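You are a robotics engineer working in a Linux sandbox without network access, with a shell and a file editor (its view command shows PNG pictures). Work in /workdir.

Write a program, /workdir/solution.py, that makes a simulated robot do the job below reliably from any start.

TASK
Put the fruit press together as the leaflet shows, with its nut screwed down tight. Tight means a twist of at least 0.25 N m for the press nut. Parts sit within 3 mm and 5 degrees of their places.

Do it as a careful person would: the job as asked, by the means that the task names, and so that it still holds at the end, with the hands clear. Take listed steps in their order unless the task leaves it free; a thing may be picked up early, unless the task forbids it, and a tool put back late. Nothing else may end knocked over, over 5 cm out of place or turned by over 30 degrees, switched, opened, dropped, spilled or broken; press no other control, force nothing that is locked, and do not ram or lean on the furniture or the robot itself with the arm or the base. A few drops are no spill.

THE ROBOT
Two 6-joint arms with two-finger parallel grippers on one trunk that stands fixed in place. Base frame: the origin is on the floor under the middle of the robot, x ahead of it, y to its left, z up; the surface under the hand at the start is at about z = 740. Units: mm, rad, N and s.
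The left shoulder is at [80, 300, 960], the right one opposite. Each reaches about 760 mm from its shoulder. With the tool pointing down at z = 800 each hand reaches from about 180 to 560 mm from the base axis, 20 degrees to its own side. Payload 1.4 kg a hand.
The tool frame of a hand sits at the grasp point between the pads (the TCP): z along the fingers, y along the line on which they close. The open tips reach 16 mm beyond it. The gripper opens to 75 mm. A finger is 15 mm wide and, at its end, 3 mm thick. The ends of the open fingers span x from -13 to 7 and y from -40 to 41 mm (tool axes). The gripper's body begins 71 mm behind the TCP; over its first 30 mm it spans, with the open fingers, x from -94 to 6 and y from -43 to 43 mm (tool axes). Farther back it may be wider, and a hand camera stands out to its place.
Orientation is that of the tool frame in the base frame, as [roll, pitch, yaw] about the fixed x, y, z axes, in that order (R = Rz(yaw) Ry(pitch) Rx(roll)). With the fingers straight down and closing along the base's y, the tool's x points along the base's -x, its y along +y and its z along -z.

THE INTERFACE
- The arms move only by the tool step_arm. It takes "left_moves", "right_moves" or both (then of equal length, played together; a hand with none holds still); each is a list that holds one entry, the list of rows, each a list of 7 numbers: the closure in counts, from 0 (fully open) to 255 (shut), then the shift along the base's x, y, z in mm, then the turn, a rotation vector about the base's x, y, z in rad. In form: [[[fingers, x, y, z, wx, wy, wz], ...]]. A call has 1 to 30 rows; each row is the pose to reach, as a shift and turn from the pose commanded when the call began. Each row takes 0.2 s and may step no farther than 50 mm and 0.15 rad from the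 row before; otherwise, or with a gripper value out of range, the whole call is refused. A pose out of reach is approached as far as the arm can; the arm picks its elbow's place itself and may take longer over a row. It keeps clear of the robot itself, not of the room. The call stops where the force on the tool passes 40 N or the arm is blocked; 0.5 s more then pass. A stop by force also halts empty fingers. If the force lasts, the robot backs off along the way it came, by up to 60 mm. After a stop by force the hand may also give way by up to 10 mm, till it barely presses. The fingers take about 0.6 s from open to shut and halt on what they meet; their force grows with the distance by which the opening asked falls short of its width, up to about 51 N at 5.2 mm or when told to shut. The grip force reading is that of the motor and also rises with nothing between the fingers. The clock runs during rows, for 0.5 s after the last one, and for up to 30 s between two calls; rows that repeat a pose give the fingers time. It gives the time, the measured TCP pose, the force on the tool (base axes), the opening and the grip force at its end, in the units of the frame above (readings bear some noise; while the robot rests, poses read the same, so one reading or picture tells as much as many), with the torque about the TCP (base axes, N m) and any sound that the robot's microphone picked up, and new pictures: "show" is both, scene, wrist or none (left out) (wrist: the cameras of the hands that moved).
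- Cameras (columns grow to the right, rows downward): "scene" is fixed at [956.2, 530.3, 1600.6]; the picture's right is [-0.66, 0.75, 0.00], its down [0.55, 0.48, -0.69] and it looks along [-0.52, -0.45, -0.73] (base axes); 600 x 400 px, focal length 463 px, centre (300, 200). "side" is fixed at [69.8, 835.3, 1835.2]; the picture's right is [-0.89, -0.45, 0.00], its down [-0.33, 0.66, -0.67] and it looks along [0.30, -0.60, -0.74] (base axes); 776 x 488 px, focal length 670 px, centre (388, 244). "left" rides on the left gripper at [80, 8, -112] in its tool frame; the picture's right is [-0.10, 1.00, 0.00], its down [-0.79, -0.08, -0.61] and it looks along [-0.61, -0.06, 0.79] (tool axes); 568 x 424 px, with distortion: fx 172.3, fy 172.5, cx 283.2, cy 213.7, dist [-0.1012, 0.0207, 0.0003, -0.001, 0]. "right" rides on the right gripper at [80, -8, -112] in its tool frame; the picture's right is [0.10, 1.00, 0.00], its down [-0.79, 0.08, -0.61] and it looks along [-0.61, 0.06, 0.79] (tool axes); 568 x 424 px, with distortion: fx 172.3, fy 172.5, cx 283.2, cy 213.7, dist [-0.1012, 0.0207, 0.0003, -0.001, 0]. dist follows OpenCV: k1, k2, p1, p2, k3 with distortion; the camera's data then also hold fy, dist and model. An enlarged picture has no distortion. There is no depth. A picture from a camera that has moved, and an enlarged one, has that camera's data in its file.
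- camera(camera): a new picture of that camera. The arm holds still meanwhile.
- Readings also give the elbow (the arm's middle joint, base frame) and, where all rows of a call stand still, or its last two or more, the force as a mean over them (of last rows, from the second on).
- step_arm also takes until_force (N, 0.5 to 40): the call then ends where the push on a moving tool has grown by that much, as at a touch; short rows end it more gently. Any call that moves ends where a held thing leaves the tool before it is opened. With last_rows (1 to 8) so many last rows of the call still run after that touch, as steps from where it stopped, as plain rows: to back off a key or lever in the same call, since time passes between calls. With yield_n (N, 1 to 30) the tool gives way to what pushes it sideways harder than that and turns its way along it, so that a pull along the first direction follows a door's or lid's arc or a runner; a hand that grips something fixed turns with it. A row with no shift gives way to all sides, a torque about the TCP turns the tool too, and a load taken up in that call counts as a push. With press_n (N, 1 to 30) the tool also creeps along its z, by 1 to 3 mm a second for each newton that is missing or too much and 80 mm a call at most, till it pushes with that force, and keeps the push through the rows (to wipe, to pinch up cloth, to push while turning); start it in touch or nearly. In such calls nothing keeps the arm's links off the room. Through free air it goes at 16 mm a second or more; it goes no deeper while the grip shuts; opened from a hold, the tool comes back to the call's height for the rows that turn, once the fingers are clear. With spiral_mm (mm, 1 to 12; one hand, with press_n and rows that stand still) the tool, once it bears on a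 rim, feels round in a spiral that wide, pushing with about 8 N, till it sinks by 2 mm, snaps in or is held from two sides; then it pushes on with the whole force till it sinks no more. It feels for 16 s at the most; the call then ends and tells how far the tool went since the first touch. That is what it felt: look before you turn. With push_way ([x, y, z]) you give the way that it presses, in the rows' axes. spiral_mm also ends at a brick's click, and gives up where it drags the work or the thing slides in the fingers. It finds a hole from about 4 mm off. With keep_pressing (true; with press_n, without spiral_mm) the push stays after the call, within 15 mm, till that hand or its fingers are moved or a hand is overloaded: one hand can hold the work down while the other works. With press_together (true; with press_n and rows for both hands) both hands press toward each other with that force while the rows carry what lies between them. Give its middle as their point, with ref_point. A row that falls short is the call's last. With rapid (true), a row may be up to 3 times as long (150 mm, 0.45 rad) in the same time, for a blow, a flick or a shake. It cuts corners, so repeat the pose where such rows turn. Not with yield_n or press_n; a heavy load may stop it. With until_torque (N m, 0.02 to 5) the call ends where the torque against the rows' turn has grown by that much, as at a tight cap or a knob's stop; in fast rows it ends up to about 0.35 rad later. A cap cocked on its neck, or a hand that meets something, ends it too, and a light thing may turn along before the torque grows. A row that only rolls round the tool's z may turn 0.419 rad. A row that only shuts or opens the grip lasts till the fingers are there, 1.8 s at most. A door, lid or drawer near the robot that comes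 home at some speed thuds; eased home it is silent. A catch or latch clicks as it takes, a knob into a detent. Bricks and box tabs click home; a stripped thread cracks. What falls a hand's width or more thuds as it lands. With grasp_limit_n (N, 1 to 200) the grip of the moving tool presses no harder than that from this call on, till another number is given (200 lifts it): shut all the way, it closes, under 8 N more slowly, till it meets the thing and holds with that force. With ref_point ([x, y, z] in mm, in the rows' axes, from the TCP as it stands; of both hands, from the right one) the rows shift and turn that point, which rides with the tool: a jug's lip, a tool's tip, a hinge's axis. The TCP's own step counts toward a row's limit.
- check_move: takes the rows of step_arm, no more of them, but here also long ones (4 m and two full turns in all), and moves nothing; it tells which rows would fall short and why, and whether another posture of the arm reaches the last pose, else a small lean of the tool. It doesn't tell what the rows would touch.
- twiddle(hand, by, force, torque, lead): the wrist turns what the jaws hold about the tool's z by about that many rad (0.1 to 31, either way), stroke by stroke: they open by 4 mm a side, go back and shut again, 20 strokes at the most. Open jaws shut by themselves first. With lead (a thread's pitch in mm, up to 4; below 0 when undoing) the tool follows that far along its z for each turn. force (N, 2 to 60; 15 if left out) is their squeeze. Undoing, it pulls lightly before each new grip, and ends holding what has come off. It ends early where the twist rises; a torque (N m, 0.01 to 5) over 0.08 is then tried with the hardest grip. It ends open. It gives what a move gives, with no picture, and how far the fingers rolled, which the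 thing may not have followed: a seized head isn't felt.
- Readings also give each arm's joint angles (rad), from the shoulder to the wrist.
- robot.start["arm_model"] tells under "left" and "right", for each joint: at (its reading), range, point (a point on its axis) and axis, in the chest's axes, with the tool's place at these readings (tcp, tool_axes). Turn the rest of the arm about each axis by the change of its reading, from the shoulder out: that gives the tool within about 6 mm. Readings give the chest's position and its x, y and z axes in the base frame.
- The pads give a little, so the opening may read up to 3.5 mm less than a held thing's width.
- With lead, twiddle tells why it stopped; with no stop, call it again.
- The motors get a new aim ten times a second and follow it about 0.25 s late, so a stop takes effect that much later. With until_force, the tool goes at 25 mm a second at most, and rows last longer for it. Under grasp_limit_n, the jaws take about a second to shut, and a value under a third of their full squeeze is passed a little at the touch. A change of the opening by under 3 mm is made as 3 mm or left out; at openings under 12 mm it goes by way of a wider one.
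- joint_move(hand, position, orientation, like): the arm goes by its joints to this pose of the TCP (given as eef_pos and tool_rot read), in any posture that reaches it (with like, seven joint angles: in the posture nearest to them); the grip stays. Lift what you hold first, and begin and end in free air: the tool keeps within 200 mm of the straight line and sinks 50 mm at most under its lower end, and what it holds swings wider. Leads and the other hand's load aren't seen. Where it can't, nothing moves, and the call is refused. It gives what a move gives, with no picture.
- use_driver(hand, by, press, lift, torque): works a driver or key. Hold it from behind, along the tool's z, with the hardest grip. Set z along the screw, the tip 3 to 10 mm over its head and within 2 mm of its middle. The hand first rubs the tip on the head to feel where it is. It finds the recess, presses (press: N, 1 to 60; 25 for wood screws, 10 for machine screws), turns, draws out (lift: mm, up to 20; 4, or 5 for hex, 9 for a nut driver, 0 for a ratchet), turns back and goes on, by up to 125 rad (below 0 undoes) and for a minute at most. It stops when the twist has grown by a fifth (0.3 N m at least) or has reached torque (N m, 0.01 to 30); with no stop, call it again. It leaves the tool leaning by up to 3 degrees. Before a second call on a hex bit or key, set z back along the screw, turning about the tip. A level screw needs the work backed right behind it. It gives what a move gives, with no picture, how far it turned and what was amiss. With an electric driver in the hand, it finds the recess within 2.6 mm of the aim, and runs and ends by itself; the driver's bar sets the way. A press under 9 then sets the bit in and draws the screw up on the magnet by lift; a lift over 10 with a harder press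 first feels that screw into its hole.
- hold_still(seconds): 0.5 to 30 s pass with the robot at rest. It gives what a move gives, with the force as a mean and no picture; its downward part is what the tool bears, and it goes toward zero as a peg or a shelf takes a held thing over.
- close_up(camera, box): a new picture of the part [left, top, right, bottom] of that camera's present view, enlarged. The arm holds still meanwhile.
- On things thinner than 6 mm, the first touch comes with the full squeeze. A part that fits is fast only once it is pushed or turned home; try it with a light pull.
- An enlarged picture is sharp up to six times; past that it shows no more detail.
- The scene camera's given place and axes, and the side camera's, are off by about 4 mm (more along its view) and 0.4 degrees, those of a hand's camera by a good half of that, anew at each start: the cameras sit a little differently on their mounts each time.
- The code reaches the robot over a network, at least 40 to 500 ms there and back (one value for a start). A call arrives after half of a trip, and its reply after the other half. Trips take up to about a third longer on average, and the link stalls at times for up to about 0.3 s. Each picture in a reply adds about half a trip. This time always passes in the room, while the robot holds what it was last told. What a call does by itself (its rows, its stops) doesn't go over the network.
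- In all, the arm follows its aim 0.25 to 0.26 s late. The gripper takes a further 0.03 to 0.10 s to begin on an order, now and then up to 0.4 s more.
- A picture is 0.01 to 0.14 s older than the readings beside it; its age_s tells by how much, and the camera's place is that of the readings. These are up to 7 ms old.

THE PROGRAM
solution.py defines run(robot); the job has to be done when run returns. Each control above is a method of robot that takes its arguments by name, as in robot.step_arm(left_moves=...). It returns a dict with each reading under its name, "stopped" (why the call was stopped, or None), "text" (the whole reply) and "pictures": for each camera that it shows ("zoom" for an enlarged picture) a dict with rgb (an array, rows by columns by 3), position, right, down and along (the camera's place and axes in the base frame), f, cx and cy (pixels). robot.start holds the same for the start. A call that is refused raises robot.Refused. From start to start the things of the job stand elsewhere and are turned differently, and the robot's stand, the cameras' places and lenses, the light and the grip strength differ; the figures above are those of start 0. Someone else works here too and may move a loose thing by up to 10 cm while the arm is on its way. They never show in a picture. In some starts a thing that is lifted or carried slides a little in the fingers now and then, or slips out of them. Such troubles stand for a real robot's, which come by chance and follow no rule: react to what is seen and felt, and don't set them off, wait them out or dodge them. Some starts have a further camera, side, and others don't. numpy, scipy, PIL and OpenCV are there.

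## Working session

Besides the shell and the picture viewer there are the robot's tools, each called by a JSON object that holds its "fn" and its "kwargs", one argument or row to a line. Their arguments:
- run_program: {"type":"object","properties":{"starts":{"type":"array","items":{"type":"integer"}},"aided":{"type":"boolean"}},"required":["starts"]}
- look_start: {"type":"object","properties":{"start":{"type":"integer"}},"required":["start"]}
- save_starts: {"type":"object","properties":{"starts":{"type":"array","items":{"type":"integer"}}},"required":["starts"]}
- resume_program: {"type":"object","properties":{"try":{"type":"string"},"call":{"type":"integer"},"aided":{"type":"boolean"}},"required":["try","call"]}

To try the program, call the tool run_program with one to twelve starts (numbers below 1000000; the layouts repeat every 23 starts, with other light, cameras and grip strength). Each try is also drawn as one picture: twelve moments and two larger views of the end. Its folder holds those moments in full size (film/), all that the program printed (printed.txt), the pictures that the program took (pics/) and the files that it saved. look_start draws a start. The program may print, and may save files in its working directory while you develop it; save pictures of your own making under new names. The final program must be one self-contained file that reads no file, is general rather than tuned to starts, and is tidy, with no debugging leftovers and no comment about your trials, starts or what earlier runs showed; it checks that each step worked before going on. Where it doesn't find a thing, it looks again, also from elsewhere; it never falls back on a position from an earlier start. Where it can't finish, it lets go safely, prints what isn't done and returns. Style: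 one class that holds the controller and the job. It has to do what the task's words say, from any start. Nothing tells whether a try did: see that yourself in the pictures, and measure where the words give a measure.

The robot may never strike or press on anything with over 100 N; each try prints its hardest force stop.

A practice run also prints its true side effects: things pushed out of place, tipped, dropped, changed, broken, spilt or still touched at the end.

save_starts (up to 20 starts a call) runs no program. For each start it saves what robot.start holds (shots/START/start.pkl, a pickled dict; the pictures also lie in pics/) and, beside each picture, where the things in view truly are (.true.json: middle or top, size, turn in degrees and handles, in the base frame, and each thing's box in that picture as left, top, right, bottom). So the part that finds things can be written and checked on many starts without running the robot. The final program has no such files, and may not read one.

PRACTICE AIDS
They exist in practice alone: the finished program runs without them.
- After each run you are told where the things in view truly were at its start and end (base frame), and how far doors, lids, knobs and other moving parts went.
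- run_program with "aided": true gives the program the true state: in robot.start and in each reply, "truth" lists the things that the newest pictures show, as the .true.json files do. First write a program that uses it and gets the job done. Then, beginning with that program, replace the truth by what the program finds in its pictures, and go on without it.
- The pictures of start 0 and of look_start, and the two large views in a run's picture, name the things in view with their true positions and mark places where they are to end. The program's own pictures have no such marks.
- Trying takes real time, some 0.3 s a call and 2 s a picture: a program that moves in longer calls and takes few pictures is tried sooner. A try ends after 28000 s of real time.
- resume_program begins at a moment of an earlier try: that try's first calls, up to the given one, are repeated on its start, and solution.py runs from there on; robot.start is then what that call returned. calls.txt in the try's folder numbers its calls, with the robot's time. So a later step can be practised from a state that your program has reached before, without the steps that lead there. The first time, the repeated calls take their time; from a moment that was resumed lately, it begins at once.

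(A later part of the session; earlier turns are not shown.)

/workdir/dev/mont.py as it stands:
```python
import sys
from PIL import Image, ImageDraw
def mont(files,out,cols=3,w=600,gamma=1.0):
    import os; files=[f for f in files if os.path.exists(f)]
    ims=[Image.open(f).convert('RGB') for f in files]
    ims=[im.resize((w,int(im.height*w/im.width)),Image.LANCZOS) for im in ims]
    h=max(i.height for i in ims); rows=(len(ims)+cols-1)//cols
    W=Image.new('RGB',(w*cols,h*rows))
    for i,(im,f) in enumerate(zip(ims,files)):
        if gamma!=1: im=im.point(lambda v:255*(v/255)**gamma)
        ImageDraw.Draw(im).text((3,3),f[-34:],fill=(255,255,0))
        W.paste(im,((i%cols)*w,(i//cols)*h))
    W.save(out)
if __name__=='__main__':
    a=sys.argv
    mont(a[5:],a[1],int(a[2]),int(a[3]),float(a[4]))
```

```bash
cd /workdir && sed -n 690,860p runs/040_start94/log.txt | cut -c1-230
```

```text
 722.7  1063     fit STAVE (v97 v98) sup 0.77 n 91 [-0.2 0.5 -0.9 | 0.1 0.2 0.5] [513.3 17.1 816.9 y162.2 t1.0] TRUE-EST [-8.63  1.09  0.07] yaw -17.0 tilt 1
 722.7  1064     fit STAVE (v97 v98) sup 0.74 n 96 [-0.2 0.5 -1.0 | -0.2 0.2 0.5] [513.3 17.1 816.8 y162.2 t1.3] TRUE-EST [-8.7   0.87  0.17] yaw -17.0 tilt 1
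 724.6  1065    . call 410 r 1 miss [ 1.08  0.33 -0.39] F [-0.3  1.6 -0.7] open 9.0
 725.5  1066    . call 411 r 1 miss [ 0.13 -1.39 -1.58] F [ 0.1 -0.2 -0.5] open 9.0
 726.4  1068    . call 412 r 1 miss [-0.63 -0.98 -1.27] F [-3.  -1.4 -1.6] open 9.0
 727.2  1068    . call 413 r 1 miss [-1.01 -0.39 -1.46] F [-3.5 -1.5 -1.3] open 9.0
 728.1  1069    . call 414 r 1 miss [0.04 0.25 0.19] F [-3.1 -1.9 -0.9] open 9.0
 728.1  1069    lower right [514.9 20.7 785.0 y161.8 t0.0] 24.00
 729.3  1071     . call 415 r 3 miss [1.21 0.52 7.44] F [ 2.1 -0.1  4.7] open 9.0
 729.3  1071     jiggle right [512.9 14.7 897.5 y-108.6 t144.9] 3 3
 736.9  1081      . call 417 r 31 miss [ -1.82  -0.73 -11.3 ] F [ 4.7  2.9 -0.4] open 9.0
 738.1  1083     . call 418 r 3 miss [-0.19 -0.01  3.94] F [1.1 0.7 1.5] open 9.0
 738.1  1083     -> True
 738.1  1083    leave right
 739.0  1084     . call 419 r 1 miss [ 0.38 -0.88  2.04] F [-4.5 -2.4 -1.3] open 9.0
 741.5  1087     . call 421 r 3 miss [ 0.42 -0.21 -4.2 ] F [-1.4 -1.  -1.6] open 19.1
 741.5  1088    fit BASE (v99) sup 0.68 n 744 [-0.0 0.0 -0.0 | 0.0 0.0 -0.0] [578.7 -0.2 740.0 y-0.2 t0.0] 
 741.5  1090    fit BASE (v100) sup 0.66 n 512 [0.7 0.0 0.6 | 0.1 -0.0 -0.1] [579.4 -0.2 740.6 y-0.3 t0.1] 
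 741.5  1090    fit STAVE (v99 v100) sup 0.74 n 110 [0.2 -0.2 0.4 | -0.1 0.1 0.3] [515.1 20.5 785.4 y162.1 t0.2] TRUE-EST [-9.23  0.39 -0.43] yaw -18.0 tilt 0
 741.5  1090  === STEP 14 after call 423
 741.5  1090  do_step
 741.5  1090   choose (stave[547.9 318.3 748.2 y86.6 t0.3]) ([-63.9 -20.8 45.0 y-162.0 t0.0])
 741.5  1090    -> {stave left merit 3.96 w10/24 lean 30 pad [ 0.  0. 86.] [547.9 318.3 748.2 y86.6 t0.3] -> [-63.9 -20.8 45.0 y18.0 t0.0]}
 741.5  1090   take {stave left merit 3.96 w10/24 lean 30 pad [ 0.  0. 86.] [547.9 318.3 748.2 y86.6 t0.3] -> [-63.9 -20.8 45.0 y18.0 t0.0]}
 741.5  1090    travel left [541.5 318.0 881.3 y176.5 t149.9]
 741.5  1090     park right
 749.2  1094      . call 424 r 30 miss [-0.13 -0.78  4.23] F [ 0.6 -1.3  1. ] open 19.1
 753.1  1097     . call 425 l 16 miss [-1.36 -0.66 -2.83] F [-1.9 -1.5 -0.3] open 24.1
 753.1  1098    fit shape8 (v101) sup 0.71 n 359 [-0.5 0.8 -0.1 | -0.1 -0.0 -0.1] [542.4 235.2 739.7 y86.6 t0.3] 
 753.1  1098    fit STAVE (v101) sup 0.61 n 84 [-0.1 0.1 -0.0 | 0.0 0.0 -0.1] [547.3 319.1 748.0 y86.5 t0.3] TRUE-EST [-9.27 -1.87 -0.02] yaw -93.0 tilt 0
 754.4  1099    . call 427 l 1 miss [0.97 0.15 1.82] F [ 2.2 -0.1  0.5] open 24.1
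 755.8  1100    . call 428 l 4 miss [0.27 0.71 0.63] F [ 0.6 -0.9  1.3] open 24.1
 756.7  1101    . call 429 l 1 miss [-0.1  -0.49 -0.02] F [-1.8  0.3  0.9] open 24.1
 759.4  1104    . call 431 l 4 miss [0.09 0.66 0.18] F [ 0.  -0.3 -0.9] open 9.0
 759.4  1104   put {stave left merit 3.96 w10/24 lean 30 pad [ 0.  0. 86.] [547.9 318.3 748.2 y86.6 t0.3] -> [-63.9 -20.8 45.0 y18.0 t0.0]}
 759.4  1104    travel left [513.1 -15.6 913.3 y107.8 t150.1]
 765.1  1110     . call 432 l 24 miss [1.14 0.59 0.12] F [-4.4  2.3 -1.4] open 9.0
 765.1  1110    examine_hold left True
 765.1  1111     fit BASE (v102) sup 0.76 n 767 [-0.0 0.0 -0.0 | -0.0 0.0 -0.0] [578.8 -0.2 740.0 y-0.2 t0.0] 
 765.1  1113     fit BASE (v103) sup 0.78 n 428 [-0.0 -0.7 -0.0 | -0.1 0.0 -0.0] [578.8 -0.9 740.0 y-0.2 t0.1] 
 765.1  1113     fit STAVE (v102 v103) sup 0.48 n 106 [0.0 -0.7 -0.8 | -0.1 -0.0 -0.5] [516.0 -20.3 820.2 y17.4 t0.2] TRUE-EST [-8.78 -0.66 -0.23] yaw -162.0 tilt 0
 765.1  1113     fit STAVE (v102 v103) sup 0.64 n 77 [2.1 -7.8 -1.9 | -1.7 -0.4 0.6] [518.1 -27.5 819.1 y18.5 t1.7] TRUE-EST [-10.59   5.03   0.88] yaw -162.0 tilt 0
 765.1  1113     fit STAVE (v102 v103) sup 0.68 n 96 [1.4 -5.0 -2.1 | 1.0 0.3 0.5] [517.3 -24.7 818.9 y18.3 t1.1] TRUE-EST [-10.44   4.58   1.07] yaw -162.0 tilt 0
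 767.0  1115    . call 435 l 1 miss [ 1.54 -0.93  2.16] F [ 3.2 -1.9  1. ] open 9.0
 768.0  1116    . call 436 l 1 miss [ 0.61 -1.41 -0.19] F [ 5.7 -2.7 -0.2] open 9.0
 768.8  1117    . call 437 l 1 miss [-0.55  0.28  0.48] F [-4.2  1.9 -1.6] open 9.0
 768.8  1117    lower left [514.8 -20.8 785.0 y17.8 t0.0] 24.00
 770.1  1119     . call 438 l 3 miss [ 0.66 -2.05  7.82] F [ 3.8 -1.9  4.7] open 9.0
 770.1  1119     jiggle left [511.7 -10.6 898.4 y107.1 t151.8] 3 3
 777.6  1126      . call 440 l 31 miss [-0.49 -0.55  1.78] F [ 3.4 -1.   5.1] open 9.0
 777.6  1126     jiggle left [511.7 -10.6 898.2 y107.1 t151.8] 6.50 3
 787.5  1137      . call 442 l 43 miss [-1.74  0.12  2.14] F [ 2.3 -1.4  4.3] open 9.0
 787.5  1137     jiggle left [511.7 -10.6 898.3 y107.1 t151.8] 4 7
 795.6  1145      . call 444 l 34 miss [-2.3   0.51 -0.19] F [-3.   2.1  6.2] open 9.0
 797.3  1147     . call 445 l 5 miss [ 0.31 -0.77 22.83] F [ 1.4 -0.7 10.6] open 9.0
 797.3  1147     -> False
 798.4  1149    . call 446 l 2 miss [-3.83  1.09 -6.78] F [-3.9  1.8 -1.6] open 9.0
 798.4  1149    examine_hold left False
 798.4  1150     fit BASE (v104) sup 0.75 n 724 [-0.0 0.0 -0.0 | -0.0 0.0 -0.0] [578.7 -0.2 740.0 y-0.2 t0.0] 
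 798.4  1152     fit BASE (v105) sup 0.78 n 404 [-0.1 -0.5 0.2 | -0.1 0.0 -0.0] [578.6 -0.7 740.2 y-0.2 t0.1] 
 798.4  1152     fit STAVE (v104 v105) sup 0.59 n 112 [-0.1 -0.3 -1.0 | 0.0 0.2 -0.3] [509.0 -11.8 811.2 y16.8 t2.4] TRUE-EST [-8.17 -0.41 -0.18] yaw -163.0 tilt 3
 798.4  1152     fit STAVE (v104 v105) sup 0.60 n 112 [-0.1 -0.2 -1.4 | 0.4 0.2 -0.2] [509.0 -11.8 810.8 y16.9 t2.8] TRUE-EST [-8.25 -0.14  0.29] yaw -163.0 tilt 3
 798.4  1152     fit STAVE (v104 v105) sup 0.57 n 97 [-0.5 1.2 -1.9 | 7.9 2.3 0.3] [508.6 -10.4 810.3 y17.4 t10.5] TRUE-EST [-9.62  4.94  1.55] yaw -163.0 tilt 3
 800.2  1153    . call 449 l 1 miss [-1.75  1.07 -3.16] F [ 4.  -2.4  0.7] open 9.0
 801.1  1154    . call 450 l 1 miss [ 0.42  0.95 -0.22] F [ 5.7 -3.9  0.6] open 9.0
 802.0  1155    . call 451 l 1 miss [-1.17  0.11  0.19] F [ 0.8 -0.7 -0.3] open 9.0
 802.8  1156    . call 452 l 1 miss [-1.08 -0.25  0.38] F [-2.   1.2 -0.9] open 9.0
 803.9  1157    . call 453 l 1 miss [ 0.67 -1.27 -0.83] F [-2.9  1.9 -1. ] open 9.0
 804.7  1159    . call 454 l 1 miss [-1.49 -1.12 -1.33] F [-5.4  2.9 -2.1] open 9.0
 805.6  1159    . call 455 l 1 miss [0.52 0.73 1.61] F [ 2.4 -1.4  0.6] open 9.0
 806.4  1161    . call 456 l 1 miss [ 1.31 -0.03  2.23] F [ 2.6 -3.1  0. ] open 9.0
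 806.4  1161    lower left [514.8 -20.8 785.0 y17.8 t0.0] 24.00
 807.6  1162     . call 457 l 3 miss [-0.33 -1.01  2.99] F [ 2.  -1.5  1.4] open 9.0
 809.1  1164     . call 458 l 4 miss [ 0.55 -0.51  3.12] F [ 2.4 -1.2  5.6] open 9.0
 809.1  1164     -> True
 809.1  1164    leave left
 810.0  1165     . call 459 l 1 miss [-0.23 -0.34  0.48] F [ 0.9 -0.1  0.7] open 9.0
 812.5  1167     . call 461 l 3 miss [-1.21  0.65 -5.81] F [-1.8  1.3 -1.5] open 19.1
 812.5  1168    fit BASE (v106) sup 0.72 n 771 [-0.0 -0.0 -0.0 | -0.0 0.0 -0.0] [578.7 -0.2 740.0 y-0.2 t0.0] 
 812.5  1169    fit BASE (v107) sup 0.75 n 454 [-0.2 -0.3 0.2 | -0.1 0.0 0.0] [578.6 -0.5 740.2 y-0.2 t0.1] 
 812.5  1169    fit STAVE (v106 v107) sup 0.65 n 132 [1.3 -4.1 0.3 | 1.0 0.5 1.5] [516.0 -24.9 785.3 y19.3 t1.1] TRUE-EST [-9.53  4.7  -0.25] yaw -162.0 tilt 0
 812.5  1169   choose (stave[516.0 -24.9 785.3 y19.3 t1.1]) ([-63.9 -20.8 45.0 y-162.0 t0.0])
 812.5  1169    -> {stave left merit 4.01 w10/24 lean 30 pad [ 0.  0. 86.] [516.0 -24.9 785.3 y-160.7 t1.1] -> [-63.9 -20.8 45.0 y-162.0 t0.0]}
 812.5  1169   take {stave left merit 4.01 w10/24 lean 30 pad [ 0.  0. 86.] [516.0 -24.9 785.3 y-160.7 t1.1] -> [-63.9 -20.8 45.0 y-162.0 t0.0]}
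 812.5  1169    travel left [515.0 -20.5 918.5 y109.4 t151.1]
 815.5  1171     . call 464 l 6 miss [-1.48 -1.28  0.65] F [0.5 0.2 0.9] open 24.1
 815.5  1172    fit BASE (v108) sup 0.77 n 725 [-0.0 0.0 -0.0 | -0.0 0.0 -0.0] [578.7 -0.2 740.0 y-0.2 t0.0] 
 815.5  1173    fit BASE (v109) sup 0.77 n 403 [-0.3 -0.8 0.3 | -0.1 0.0 -0.1] [578.5 -1.0 740.3 y-0.2 t0.1] 
 815.5  1174    fit STAVE (v108 v109) sup 0.63 n 118 [0.4 -0.7 -0.7 | -0.5 -0.3 0.1] [516.4 -25.5 784.6 y-160.6 t0.5] TRUE-EST [-9.61  4.91  0.43] yaw -162.0 tilt 0
 817.3  1175    . call 467 l 1 miss [-1.3  -0.93 -1.49] F [ 4.1 -2.7  0.2] open 24.1
 818.5  1176    . call 468 l 3 miss [-0.23 -1.06  1.29] F [ 5.3 -2.7  0.9] open 24.1
 819.4  1177    . call 469 l 1 miss [-0.29 -0.57  1.3 ] F [ 4.7 -2.5  0.8] open 24.1
 822.1  1180    . call 471 l 4 miss [ 0.66 -0.12 -0.04] F [-3.9  1.1 -1.8] open 9.0
 822.1  1180   put {stave left merit 4.01 w10/24 lean 30 pad [ 0.  0. 86.] [516.0 -24.9 785.3 y-160.7 t1.1] -> [-63.9 -20.8 45.0 y-162.0 t0.0]}
 822.1  1180    travel left [513.1 -15.3 915.3 y107.8 t149.8]
 823.6  1182     . call 472 l 3 miss [ 1.93 -0.64  1.63] F [-0.9 -0.4 -0.5] open 9.0
 823.6  1182    examine_hold left True
 823.6  1183     fit BASE (v110) sup 0.76 n 768 [-0.0 0.0 -0.0 | -0.0 0.0 -0.0] [578.8 -0.1 740.0 y-0.2 t0.0] 
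 823.6  1184     fit BASE (v111) sup 0.77 n 397 [0.4 -2.0 0.7 | -0.2 -0.1 -0.1] [579.1 -2.1 740.7 y-0.2 t0.2] 
 823.6  1185     fit STAVE (v110 v111) sup 0.55 n 97 [0.2 -1.1 -0.5 | -0.1 0.0 0.2] [516.7 -20.9 821.4 y-161.7 t0.3] TRUE-EST [-10.51   5.71   1.59] yaw -162.0 tilt 1
 823.6  1185     fit STAVE (v110 v111) sup 0.63 n 90 [1.6 -6.5 -1.4 | -3.3 -0.9 0.3] [518.0 -26.4 820.5 y-161.6 t3.6] TRUE-EST [-11.08   8.34   2.59] yaw -162.0 tilt 1
 823.6  1185     fit STAVE (v110 v111) sup 0.61 n 91 [1.6 -6.6 -1.4 | -3.4 -0.9 0.4] [518.0 -26.4 820.5 y-161.6 t3.7] TRUE-EST [-11.09   8.36   2.6 ] yaw -162.0 tilt 1
 825.7  1186    . call 475 l 1 miss [ 0.45  2.16 -2.84] F [ 0.4  0.9 -0.5] open 9.0
 826.6  1187    . call 476 l 1 miss [-0.55  1.03 -0.38] F [ 3.5 -1.1  0. ] open 9.0
 827.5  1188    . call 477 l 1 miss [ 0.52 -0.17  1.71] F [ 3.1 -2.6  0.5] open 9.0
 828.4  1189    . call 478 l 1 miss [ 0.11 -0.39  0.21] F [ 2.8 -0.9  0.7] open 9.0
 828.4  1189    lower left [514.7 -20.7 785.0 y-162.2 t0.0] 24.00
 829.6  1191     . call 479 l 3 miss [-1.43 -1.47  7.46] F [ 3.  -0.8  3.8] open 9.0
 829.6  1191     jiggle left [512.8 -14.4 898.3 y107.6 t149.9] 3 3
 837.1  1202      . call 481 l 31 miss [-1.49  0.24  1.17] F [-0.4 -0.2  3.2] open 9.0
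 837.1  1202     jiggle left [512.8 -14.4 897.5 y107.6 t149.9] 6.50 3
 847.1  1214      . call 483 l 43 miss [-1.17  0.98  2.4 ] F [ 3.8 -2.2  3.8] open 9.0
 847.1  1214     jiggle left [512.8 -14.4 897.9 y107.6 t149.9] 4 7
 855.2  1224      . call 485 l 34 miss [-2.19  1.04 -0.09] F [-0.8  0.3  6.9] open 9.0
 856.9  1226     . call 486 l 5 miss [-0.23 -0.63 21.92] F [0.2 0.8 8.8] open 9.0
 856.9  1226     -> False
 858.0  1228    . call 487 l 2 miss [-2.36  1.87 -5.16] F [-0.2  0.3 -0.7] open 9.0
 858.0  1228    examine_hold left False
 858.0  1229     fit BASE (v112) sup 0.75 n 742 [-0.0 0.0 -0.0 | -0.0 0.0 -0.0] [578.7 -0.1 740.0 y-0.2 t0.0] 
 858.0  1230     fit BASE (v113) sup 0.77 n 428 [-0.2 1.0 -0.2 | 0.1 0.1 0.1] [578.5 0.9 739.8 y-0.1 t0.1] 
 858.0  1230     fit STAVE (v112 v113) sup 0.55 n 106 [-0.4 0.0 -0.0 | 0.0 0.2 0.7] [511.9 -18.4 812.5 y-161.6 t0.8] TRUE-EST [-9.49  4.76  1.49] yaw -162.0 tilt 1
 858.0  1230     fit STAVE (v112 v113) sup 0.55 n 109 [-2.1 6.0 0.1 | 7.6 2.4 0.6] [510.2 -12.5 812.7 y-161.7 t8.4] TRUE-EST [-9.71  5.35  1.88] yaw -162.0 tilt 1
 858.0  1231     fit STAVE (v112 v113) sup 0.54 n 113 [2.2 -12.6 2.1 | -3.5 -0.3 1.2] [514.4 -31.0 814.6 y-161.1 t3.2] TRUE-EST [-11.57  14.25  -0.54] yaw -162.0 tilt 1
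 860.0  1232    . call 490 l 1 miss [ 0.11 -0.46 -0.1 ] F [ 3.7 -1.8  0.4] open 9.0
 860.8  1233    . call 491 l 1 miss [ 0.56  0.2  -1.4 ] F [ 1.9 -1.5  0.3] open 9.0
 861.7  1234    . call 492 l 1 miss [-0.19  0.74 -1.17] F [ 1.7 -1.4 -1.5] open 9.0
 862.5  1236    . call 493 l 1 miss [-0.45 -0.1  -1.76] F [-2.8  2.3 -0.8] open 9.0
 863.4  1237    . call 494 l 1 miss [ 0.17 -1.33  4.4 ] F [ 3.4 -2.4  0.4] open 9.0
 864.3  1239    . call 495 l 1 miss [ 1.47 -1.21  1.57] F [ 0.9 -1.5  0.8] open 9.0
 865.1  1240    . call 496 l 1 miss [-1.24 -0.28  1.8 ] F [ 3.4 -1.7  0.8] open 9.0
 865.1  1240    lower left [514.8 -20.7 785.0 y-162.2 t0.0] 24.00
 866.4  1242     . call 497 l 3 miss [-0.51 -0.66  7.12] F [-4.1  2.1  2.3] open 9.0
 866.4  1242     jiggle left [513.1 -15.3 897.4 y107.0 t149.7] 3 3
 873.9  1252      . call 499 l 31 miss [-1.57  0.66  2.42] F [ 3.5 -0.7  4.4] open 9.0
 873.9  1252     jiggle left [513.1 -15.3 897.9 y107.0 t149.7] 6.50 3
 883.9  1266      . call 501 l 43 miss [-0.91  0.92  1.97] F [ 4.  -2.2  4. ] open 9.0
 883.9  1266     jiggle left [513.1 -15.3 897.8 y107.0 t149.7] 4 7
 892.1  1276      . call 503 l 34 miss [-1.48  1.75  0.3 ] F [-1.4  0.3  7.3] open 9.0
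 893.9  1279     . call 504 l 5 miss [-0.35 -0.8  22.79] F [-0.7  0.6  8.1] open 9.0
 893.9  1279     -> False
 895.0  1280    . call 505 l 2 miss [-2.23  2.11 -5.94] F [-3.2  1.5 -1.9] open 9.0
 895.0  1280    examine_hold left True
 895.0  1282     fit BASE (v114) sup 0.76 n 736 [-0.0 0.0 -0.0 | -0.0 0.0 -0.0] [578.7 -0.1 740.0 y-0.2 t0.0] 
 895.0  1283     fit BASE (v115) sup 0.79 n 400 [-0.4 -0.9 -0.0 | -0.0 0.0 -0.1] [578.3 -1.0 740.0 y-0.3 t0.0] 
 895.0  1283     fit STAVE (v114 v115) sup 0.55 n 104 [-0.8 0.8 0.4 | 0.0 0.3 0.6] [512.5 -17.2 811.4 y-162.2 t0.9] TRUE-EST [-9.07  4.69  0.57] yaw -163.0 tilt 1
 895.0  1283     fit STAVE (v114 v115) sup 0.57 n 112 [1.9 -12.2 0.3 | -4.0 -0.2 1.6] [515.2 -30.2 811.4 y-161.3 t3.4] TRUE-EST [-11.27  14.2    0.71] yaw -163.0 tilt 1
 895.0  1284     fit STAVE (v114 v115) sup 0.56 n 106 [1.8 -12.5 0.7 | -4.0 -0.2 1.3] [515.1 -30.4 811.8 y-161.6 t3.4] TRUE-EST [-11.23  14.42   0.28] yaw -163.0 tilt 1
 897.0  1285    . call 508 l 1 miss [ 0.53  0.85 -1.88] F [ 5.9 -2.2  0.5] open 9.0
 897.9  1287    . call 509 l 1 miss [-0.68  0.3   0.93] F [ 1.9 -0.7  0.1] open 9.0
 897.9  1287    lower left [514.7 -20.7 785.0 y-162.2 t0.0] 24.00
 899.1  1289     . call 510 l 3 miss [ 0.63 -1.15  8.43] F [ 2.8 -2.4  4. ] open 9.0
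 899.1  1289     jiggle left [513.3 -16.0 898.4 y107.0 t149.6] 3 3
 906.7  1300      . call 512 l 31 miss [ 0.26 -0.56  1.59] F [ 3.4 -1.9  4. ] open 9.0
 906.7  1300     jiggle left [513.3 -16.0 898.0 y107.0 t149.6] 6.50 3
 916.6  1314      . call 514 l 43 miss [-0.44  0.59  2.21] F [ 2.1 -2.8  4.6] open 9.0
 916.6  1314     jiggle left [513.3 -16.0 898.2 y107.0 t149.6] 4 7
 924.8  1324      . call 516 l 34 miss [-1.71  0.72 -0.19] F [-3.4  1.5  6.4] open 9.0
 926.5  1326     . call 517 l 5 miss [ 1.37 -1.29 22.59] F [ 1.8 -0.2 10.6] open 9.0
 926.5  1326     -> False
 927.5  1328    . call 518 l 2 miss [-1.08 -0.25  0.56] F [-3.9  2.9 -0.8] open 9.0
 927.5  1328    TROUBLE the stave does not go into its place
 927.5  1328   free_hands
 928.5  1329    . call 519 l 1 miss [-0.65  0.76 -1.85] F [-6.6  4.1 -1.6] open 9.0
 928.5  1329    unload {stave left merit 4.01 w10/24 lean 30 pad [ 0.  0. 86.] [516.0 -24.9 785.3 y-160.7 t1.1] -> [-63.9 -20.8 45.0 y-162.0 t0.0]}
 928.5  1329     put {stave left merit 3.47 w10/24 lean 30 pad [ 0.  0. 86.] [537.3 151.5 747.3 y-93.4 t0.3] -> [-41.9 151.4 7.3 y-93.3 t0.3] RELAY}
 928.5  1329      travel left [532.2 151.5 877.3 y175.6 t149.5]
 933.6  1337       . call 520 l 20 miss [-0.21  0.42 -0.29] F [ 0.5 -0.7  0.4] open 9.0
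 933.6  1337      examine_hold left True
 933.6  1338       fit STAVE (v116) sup 0.70 n 90 [-0.8 -0.4 -0.2 | 0.0 0.2 0.4] [537.3 152.0 782.5 y-93.4 t0.6] TRUE-EST [-15.24   0.57   2.46] yaw -94.0 tilt 1
 933.6  1338       fit STAVE (v116) sup 0.71 n 91 [-5.5 0.1 0.9 | 0.1 1.5 0.0] [532.6 152.5 783.6 y-93.8 t1.4] TRUE-EST [-11.71   0.11   1.42] yaw -94.0 tilt 1
 933.6  1338       fit STAVE (v116) sup 0.63 n 72 [-13.3 1.0 7.6 | 0.4 5.8 -0.4] [524.8 153.3 790.3 y-94.3 t5.6] TRUE-EST [-7.58 -0.4  -5.02] yaw -94.0 tilt 1
```

```bash
cd /workdir && ls runs/040_start94/ runs/040_start94/fits | head -40; ls runs/040_start94/fits | grep -n -E "10[2-9]"; cat dev/vw.py; sed -n 1,200p src/d_vision.py
```

```text
runs/040_start94/:
calls.txt
film
film.png
fits
log.txt
pics
printed.txt
rec.pkl
solution.py
states

runs/040_start94/fits:
003_BASE.jpg
004_BASE.jpg
005_BASE.jpg
006_shape12.jpg
007_BASE.jpg
008_BASE.jpg
009_BASE.jpg
010_shape12.jpg
013_BASE.jpg
014_BASE.jpg
015_BASE.jpg
016_BASE.jpg
017_BASE.jpg
018_BASE.jpg
019_BASE.jpg
020_BASE.jpg
021_STRAINER.jpg
021_shape4.jpg
022_BASE.jpg
022_STRAINER.jpg
023_BASE.jpg
023_STRAINER.jpg
024_BASE.jpg
024_STRAINER.jpg
025_BASE.jpg
025_STRAINER.jpg
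026_PLATE.jpg
171:102_BASE.jpg
172:102_STAVE.jpg
173:103_BASE.jpg
174:103_STAVE.jpg
175:104_BASE.jpg
176:104_STAVE.jpg
177:105_BASE.jpg
178:105_STAVE.jpg
179:106_BASE.jpg
180:106_STAVE.jpg
181:107_BASE.jpg
182:107_STAVE.jpg
183:108_BASE.jpg
184:108_STAVE.jpg
185:109_BASE.jpg
186:109_STAVE.jpg
exec(open('/workdir/dev/off.py').read())
fs=[]
for a in sys.argv[2:]:
    run,n=a.split(':'); 
    v=views_of(run,[int(n)])[int(n)]; f='/tmp/%s_%s.png'%(run[-2:],n); cv2.imwrite(f,v.raw[...,::-1]); fs.append(f)
os.system('python /workdir/dev/mont.py /workdir/pics/%s 3 520 0.7 %s'%(sys.argv[1],' '.join(fs)))


# ------------------------------------------------------------------------------------------------------ vision

def new_view(picture):
    """A picture as a pinhole view: colours, lens and the camera's pose."""
    rgb, f = picture['rgb'], picture['f']
    centre = np.array([picture['cx'], picture['cy']]) - 0.5
    if picture.get('dist') is not None:
        lens, straight = (np.array([[f, 0, centre[0]], [0, fy, centre[1]], [0, 0, 1]]) for fy in (picture['fy'], f))
        rgb = cv2.undistort(rgb, lens, np.array(picture['dist'], float), None, straight)
    axes = Rotation.from_matrix(np.column_stack([picture['right'], picture['down'], picture['along']])).as_matrix()
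    return SimpleNamespace(rgb=cv2.GaussianBlur(rgb.astype(np.float32), (0, 0), 0.7), f=f, centre=centre,
                           size=np.array(rgb.shape[1::-1]), camera=pose(picture['position'], axes), slopes={},
                           screens=[])


def project(view, points):
    P = apply(inv(view.camera), points)
    return view.centre + view.f * P[..., :2] / np.maximum(P[..., 2:], 1e-3), P[..., 2]


def sample(image, uv):
    """The image's values at any array of places."""
    flat = uv.reshape(-1, 2).astype(np.float32)
    padded = np.vstack([flat, np.zeros((1000 - len(flat) % 1000, 2), np.float32)]).reshape(-1, 1000, 2)
    got = cv2.remap(image, padded, None, cv2.INTER_LINEAR, borderMode=cv2.BORDER_REPLICATE)
    return got.reshape(-1, *image.shape[2:])[:len(flat)].reshape(uv.shape[:-1] + image.shape[2:])


def first_hits(view, rays, shapes):
    """Distance, face normal and look of what the view's rays meet first: the bench, an arm or a (shape, pose) pair."""
    eye = view.camera[:3, 3]
    reach = (BENCH_Z - eye[2]) / np.minimum(rays[:, 2], -1e-6)
    normal, look = np.tile(UP, (len(rays), 1)), np.full(len(rays), BENCH)
    for shape, T in shapes + view.screens:
        t, n, seen = cast(shape, (eye - T[:3, 3]) @ T[:3, :3], rays @ T[:3, :3])
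        nearer = t < reach
        reach[nearer], normal[nearer], look[nearer] = t[nearer], n[nearer] @ T[:3, :3].T, seen[nearer]
    return reach, normal, look


def visible_edges(view, shape, T, others):
    """The marks of a shape at T that the view shows among other (shape, pose) pairs, each with its place in the
    picture, the way out across it, and the change of colour to be expected that way."""
    eye, R = view.camera[:3, 3], T[:3, :3]
    marks, looks = marks_from(shape, apply(inv(T), eye))
    P, tangent, n1, n2 = apply(T, marks[:, 0]), marks[:, 1] @ R.T, marks[:, 2] @ R.T, marks[:, 3] @ R.T
    ray = unit(P - eye)
    f1, f2 = -(n1 * ray).sum(1), -(n2 * ray).sum(1)
    swap = (f2 > f1)[:, None]
    n1, n2, f1, f2 = np.where(swap, n2, n1), np.where(swap, n1, n2), np.maximum(f1, f2), np.minimum(f1, f2)
    uv, depth = project(view, P)
    keep = (f1 > 0.02) & (depth > 20) & (uv > 4).all(1) & (uv < view.size - 5).all(1)
    keep &= (np.abs((tangent * ray).sum(1)) < 0.97) & (((n1 * n2).sum(1) < 0.8) | (f2 < 0))
    marks, P, uv, tangent, n1, n2, f2, ray, looks = (a[keep] for a in (marks, P, uv, tangent, n1, n2, f2, ray, looks))
    beyond = np.cross(tangent, n1)
    across = unit(np.cross(tangent, ray))
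    across *= np.sign((across * beyond).sum(1) * (beyond * n2).sum(1))[:, None]
    aim = P + 0.5 * np.where((f2 > 0)[:, None], unit(n1 + n2), across) - eye
    reach, normal, look = first_hits(view, unit(aim), [(shape, T)] + others)
    crease = f2 > 0.03
    normal[crease], look[crease] = n2[crease], looks[crease]
    change = LOOKS[look] - LOOKS[looks]
    change[:, 0] += 0.6 * (np.maximum(normal[:, 2], -0.3) - np.maximum(n1[:, 2], -0.3))
    strength = np.sqrt(change ** 2 @ TRUST)
    hidden = (reach < np.linalg.norm(aim, axis=1) - np.where(crease, 0.3, 1.6)) & (look != BENCH)
    keep = ~hidden & (strength > 0.2)
    P, uv, across, tangent, change, strength = (a[keep] for a in (P, uv, across, tangent, change, strength))
    way = unit(project(view, P + 0.5 * tangent)[0] - uv)[:, ::-1] * [1, -1]
    way *= np.sign((way * (project(view, P + 0.5 * across)[0] - uv)).sum(1, keepdims=True))
    return SimpleNamespace(local=marks[keep, 0], uv=uv, way=way,
                           weights=change * TRUST / (strength * (0.1 + 0.15 * strength))[:, None])


def pixel_motion(view, points, origin):
    """How points move in the picture (n x 2 x 6) when they are twisted about the origin."""
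    Q = apply(inv(view.camera), points)
    slant = np.concatenate([np.tile(np.eye(2), (len(Q), 1, 1)), -(Q[:, :2] / Q[:, 2:])[..., None]], 2)
    shift = slant @ view.camera[:3, :3].T * (view.f / Q[:, 2])[:, None, None]
    return np.concatenate([shift, np.cross((points - origin)[:, None], shift)], 2)


def edge_peaks(view, edges, span):
    """Places within span pixels across each edge that show its change of colour, and how well (0 to 1)."""
    way = edges.way[:, None]
    line = edges.uv[:, None] + np.arange(-span - 2, span + 3)[:, None] * way
    colours = sum(sample(view.rgb, line + s * way[..., ::-1] * [1, -1]) for s in (-2, 0, 2)) / 3
    mean = cv2.blur(colours, (13, 1), borderType=cv2.BORDER_REPLICATE)[:, 1:-1] + 12
    slope = np.einsum('nkc,nc->nk', (colours[:, 2:] - colours[:, :-2]) / mean, edges.weights @ CHANNELS)
    a, b, c = slope[:, :-2], slope[:, 1:-1], slope[:, 2:]
    places = np.arange(-span, span + 1) + np.clip(0.5 * (a - c) / np.minimum(a - 2 * b + c, -1e-6), -0.5, 0.5)
    return places, np.where((b >= a) & (b > c) & (b > 0.15), b ** 2 / (b ** 2 + 0.5), 0)


def nearest_peaks(places, scores, expected, spread):
    """For each edge, where its peaks near the expected place lie, and how much they count (0 to 1)."""
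    weights = scores * np.exp(-0.5 * ((places - expected[:, None]) / spread) ** 2)
    total = weights.sum(1)
    return (weights * places).sum(1) / np.maximum(total, 1e-9), total / (total + 0.15)


def agreement(view, edges, uv, blur):
    """For each placing uv (placings x marks x 2) of the edges, how well the blurred picture bears them out."""
    if blur not in view.slopes:
        shades = cv2.GaussianBlur(np.log(view.rgb + 12) @ CHANNELS.T.astype(np.float32), (0, 0), blur)
        view.slopes[blur] = [cv2.Sobel(shades, -1, 1 - k, k) * (blur / 8) for k in (0, 1)]
    slope = sum(np.einsum('pnc,nc->pn', sample(view.slopes[blur][k], uv), edges.weights * edges.way[:, k:k + 1])
                for k in (0, 1))
    slope = np.maximum(slope, 0) ** 2
    return (slope / (slope + 0.5)).mean(1)


def thinned(edges, most):
    keep = np.linspace(0, len(edges.uv) - 1, min(most, len(edges.uv))).astype(int)
    return SimpleNamespace(**{key: value[keep] for key, value in vars(edges).items()})


def rough_fit(views, shape, T, cov, others):
    """The likeliest pose of a shape within its doubt, by trying many in ever narrower rounds."""
    root = np.linalg.cholesky(cov)
    seen = [(view, thinned(visible_edges(view, shape, T, others), 200)) for view in views]
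    seen = [(view, e, pixel_motion(view, apply(T, e.local), T[:3, 3]) @ root) for view, e in seen if len(e.uv) > 5]
    if not seen:
        return T
    pixels = np.concatenate([motion.reshape(-1, 6) for _, _, motion in seen])
    power, ways = np.linalg.eigh(pixels.T @ pixels * 2 / len(pixels))
    power = np.sqrt(np.maximum(power, 1e-9))
    rng = np.random.default_rng(0)
    best = np.zeros((1, 6))
    for blur, reach in ((8, np.inf), (4, 8), (2, 4)) if power.max() > 16 else ((4, np.inf), (2, 4)):
        draws = rng.normal(size=(3000 if reach == np.inf else 1200, 6)) * np.minimum(1.3, reach / power) @ ways.T
        draws = np.vstack([best, best[rng.integers(len(best), size=len(draws))] + draws])
        scores = sum(agreement(view, e, e.uv + np.einsum('nak,pk->pna', motion, draws), blur)
                     for view, e, motion in seen) / len(seen) - 0.003 * (draws ** 2).sum(1)
        best = draws[np.argsort(-scores)[:20]]
    return twist(T, root @ best[0])


def fit(views, shape, prior, cov, others, rough=True):
    """Fits a shape to the edges in the views. Gives its pose, what the edges tell about that pose (information), the
    share of its marks that they bear out (support) and the count of those in view."""
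    T = rough_fit(views, shape, prior, cov, others) if rough else prior
    stiffness = np.linalg.inv(cov)
    information, support = np.zeros((6, 6)), np.zeros(0)
    for span, spreads in ((12, (5, 4, 3)), (7, (3, 2, 2)), (4, (1.5, 1.2, 1.2, 1.2))):
        seen = [(view, visible_edges(view, shape, T, others)) for view in views]
        seen = [(view, e, edge_peaks(view, e, span)) for view, e in seen if len(e.uv) > 3]
        for spread in np.repeat(spreads, 2) if seen else ():
            rows, misses, support = [], [], []
            for view, e, peaks in seen:
                points = apply(T, e.local)
                expected = ((project(view, points)[0] - e.uv) * e.way).sum(1)
                found, weight = nearest_peaks(*peaks, expected, spread)
                rows.append(np.einsum('na,nak->nk', e.way, pixel_motion(view, points, T[:3, 3])))
                misses.append(found - expected)
                support.append(weight)
            rows, misses, support = np.vstack(rows), np.concatenate(misses), np.concatenate(support)
            weighted = rows.T * support / (2 * spread) ** 2
            information = weighted @ rows
            pull = 1.3 * weighted @ misses - stiffness @ offset(T, prior)
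            T = twist(T, np.linalg.solve(information + stiffness, pull))
    return SimpleNamespace(pose=T, information=information, support=support.sum() / (len(support) + 3),
                           count=len(support))


def in_frame(view, points):
    uv, depth = project(view, points)
    return (depth > 20) & (uv > 0).all(-1) & (uv < view.size).all(-1)


def colour_match(view, shape, T, shifts):
    """For each shift of a shape, the share of its solids at which the view shows their colour."""
    probes = slice(None, None, len(shape.looks) // 12 + 1)
    tints = LOOKS[shape.looks, 1:][probes]
    seen = sample(view.tints, project(view, apply(T, packed(shape)[1][probes]) + shifts[:, None])[0])
    return (np.linalg.norm(seen - tints, axis=2) < np.maximum(0.65 * np.linalg.norm(tints, axis=1), 0.22)).mean(1)


def search(views, part, rest, places, most):
    """Likely poses of a part that rests (a pose on the bench) at any turn near one of the places, the best first."""
    count = int(np.ceil(2 * np.pi * part.size / part.turns / 15))
    cells = np.unique(places // 180, axis=0, return_inverse=True)[1].ravel()
    for view in views:
        view.tints = cv2.blur(np.log(view.rgb + 8) @ CHANNELS[1:].T.astype(np.float32), (3, 3))
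        view.tints -= np.median(sample(view.tints, project(view, places)[0]), 0).clip(-0.15, 0.15)
    found = []
    for cell, yaw in product(np.unique(cells), 2 * np.pi / part.turns * np.arange(count) / count):
        T, shifts = standing(yaw=yaw) @ rest, places[cells == cell]
        scores = np.zeros(len(shifts))
        for view in views:
            match = colour_match(view, part.shape, T, shifts) * in_frame(view, apply(T, part.middle) + shifts)
            keep = match > 0.55
            if keep.any():
                near = shifts[keep].mean(0)
                edges = thinned(visible_edges(view, part.shape, shifted(T, near), []), 90)
                if len(edges.uv) > 10:
                    blur = np.clip(round(4 * view.f / np.linalg.norm(near - view.camera[:3, 3])), 2, 8)
                    uv = project(view, apply(T, edges.local) + shifts[keep][:, None])[0]
                    scores[keep] += agreement(view, edges, uv, blur) * match[keep]
```

```bash
cd /workdir && python dev/mont.py pics/m037.png 2 760 0.8 runs/040_start94/fits/106_STAVE.jpg runs/040_start94/fits/107_STAVE.jpg runs/040_start94/fits/102_STAVE.jpg runs/040_start94/fits/103_STAVE.jpg
```

```text
(no output)
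```

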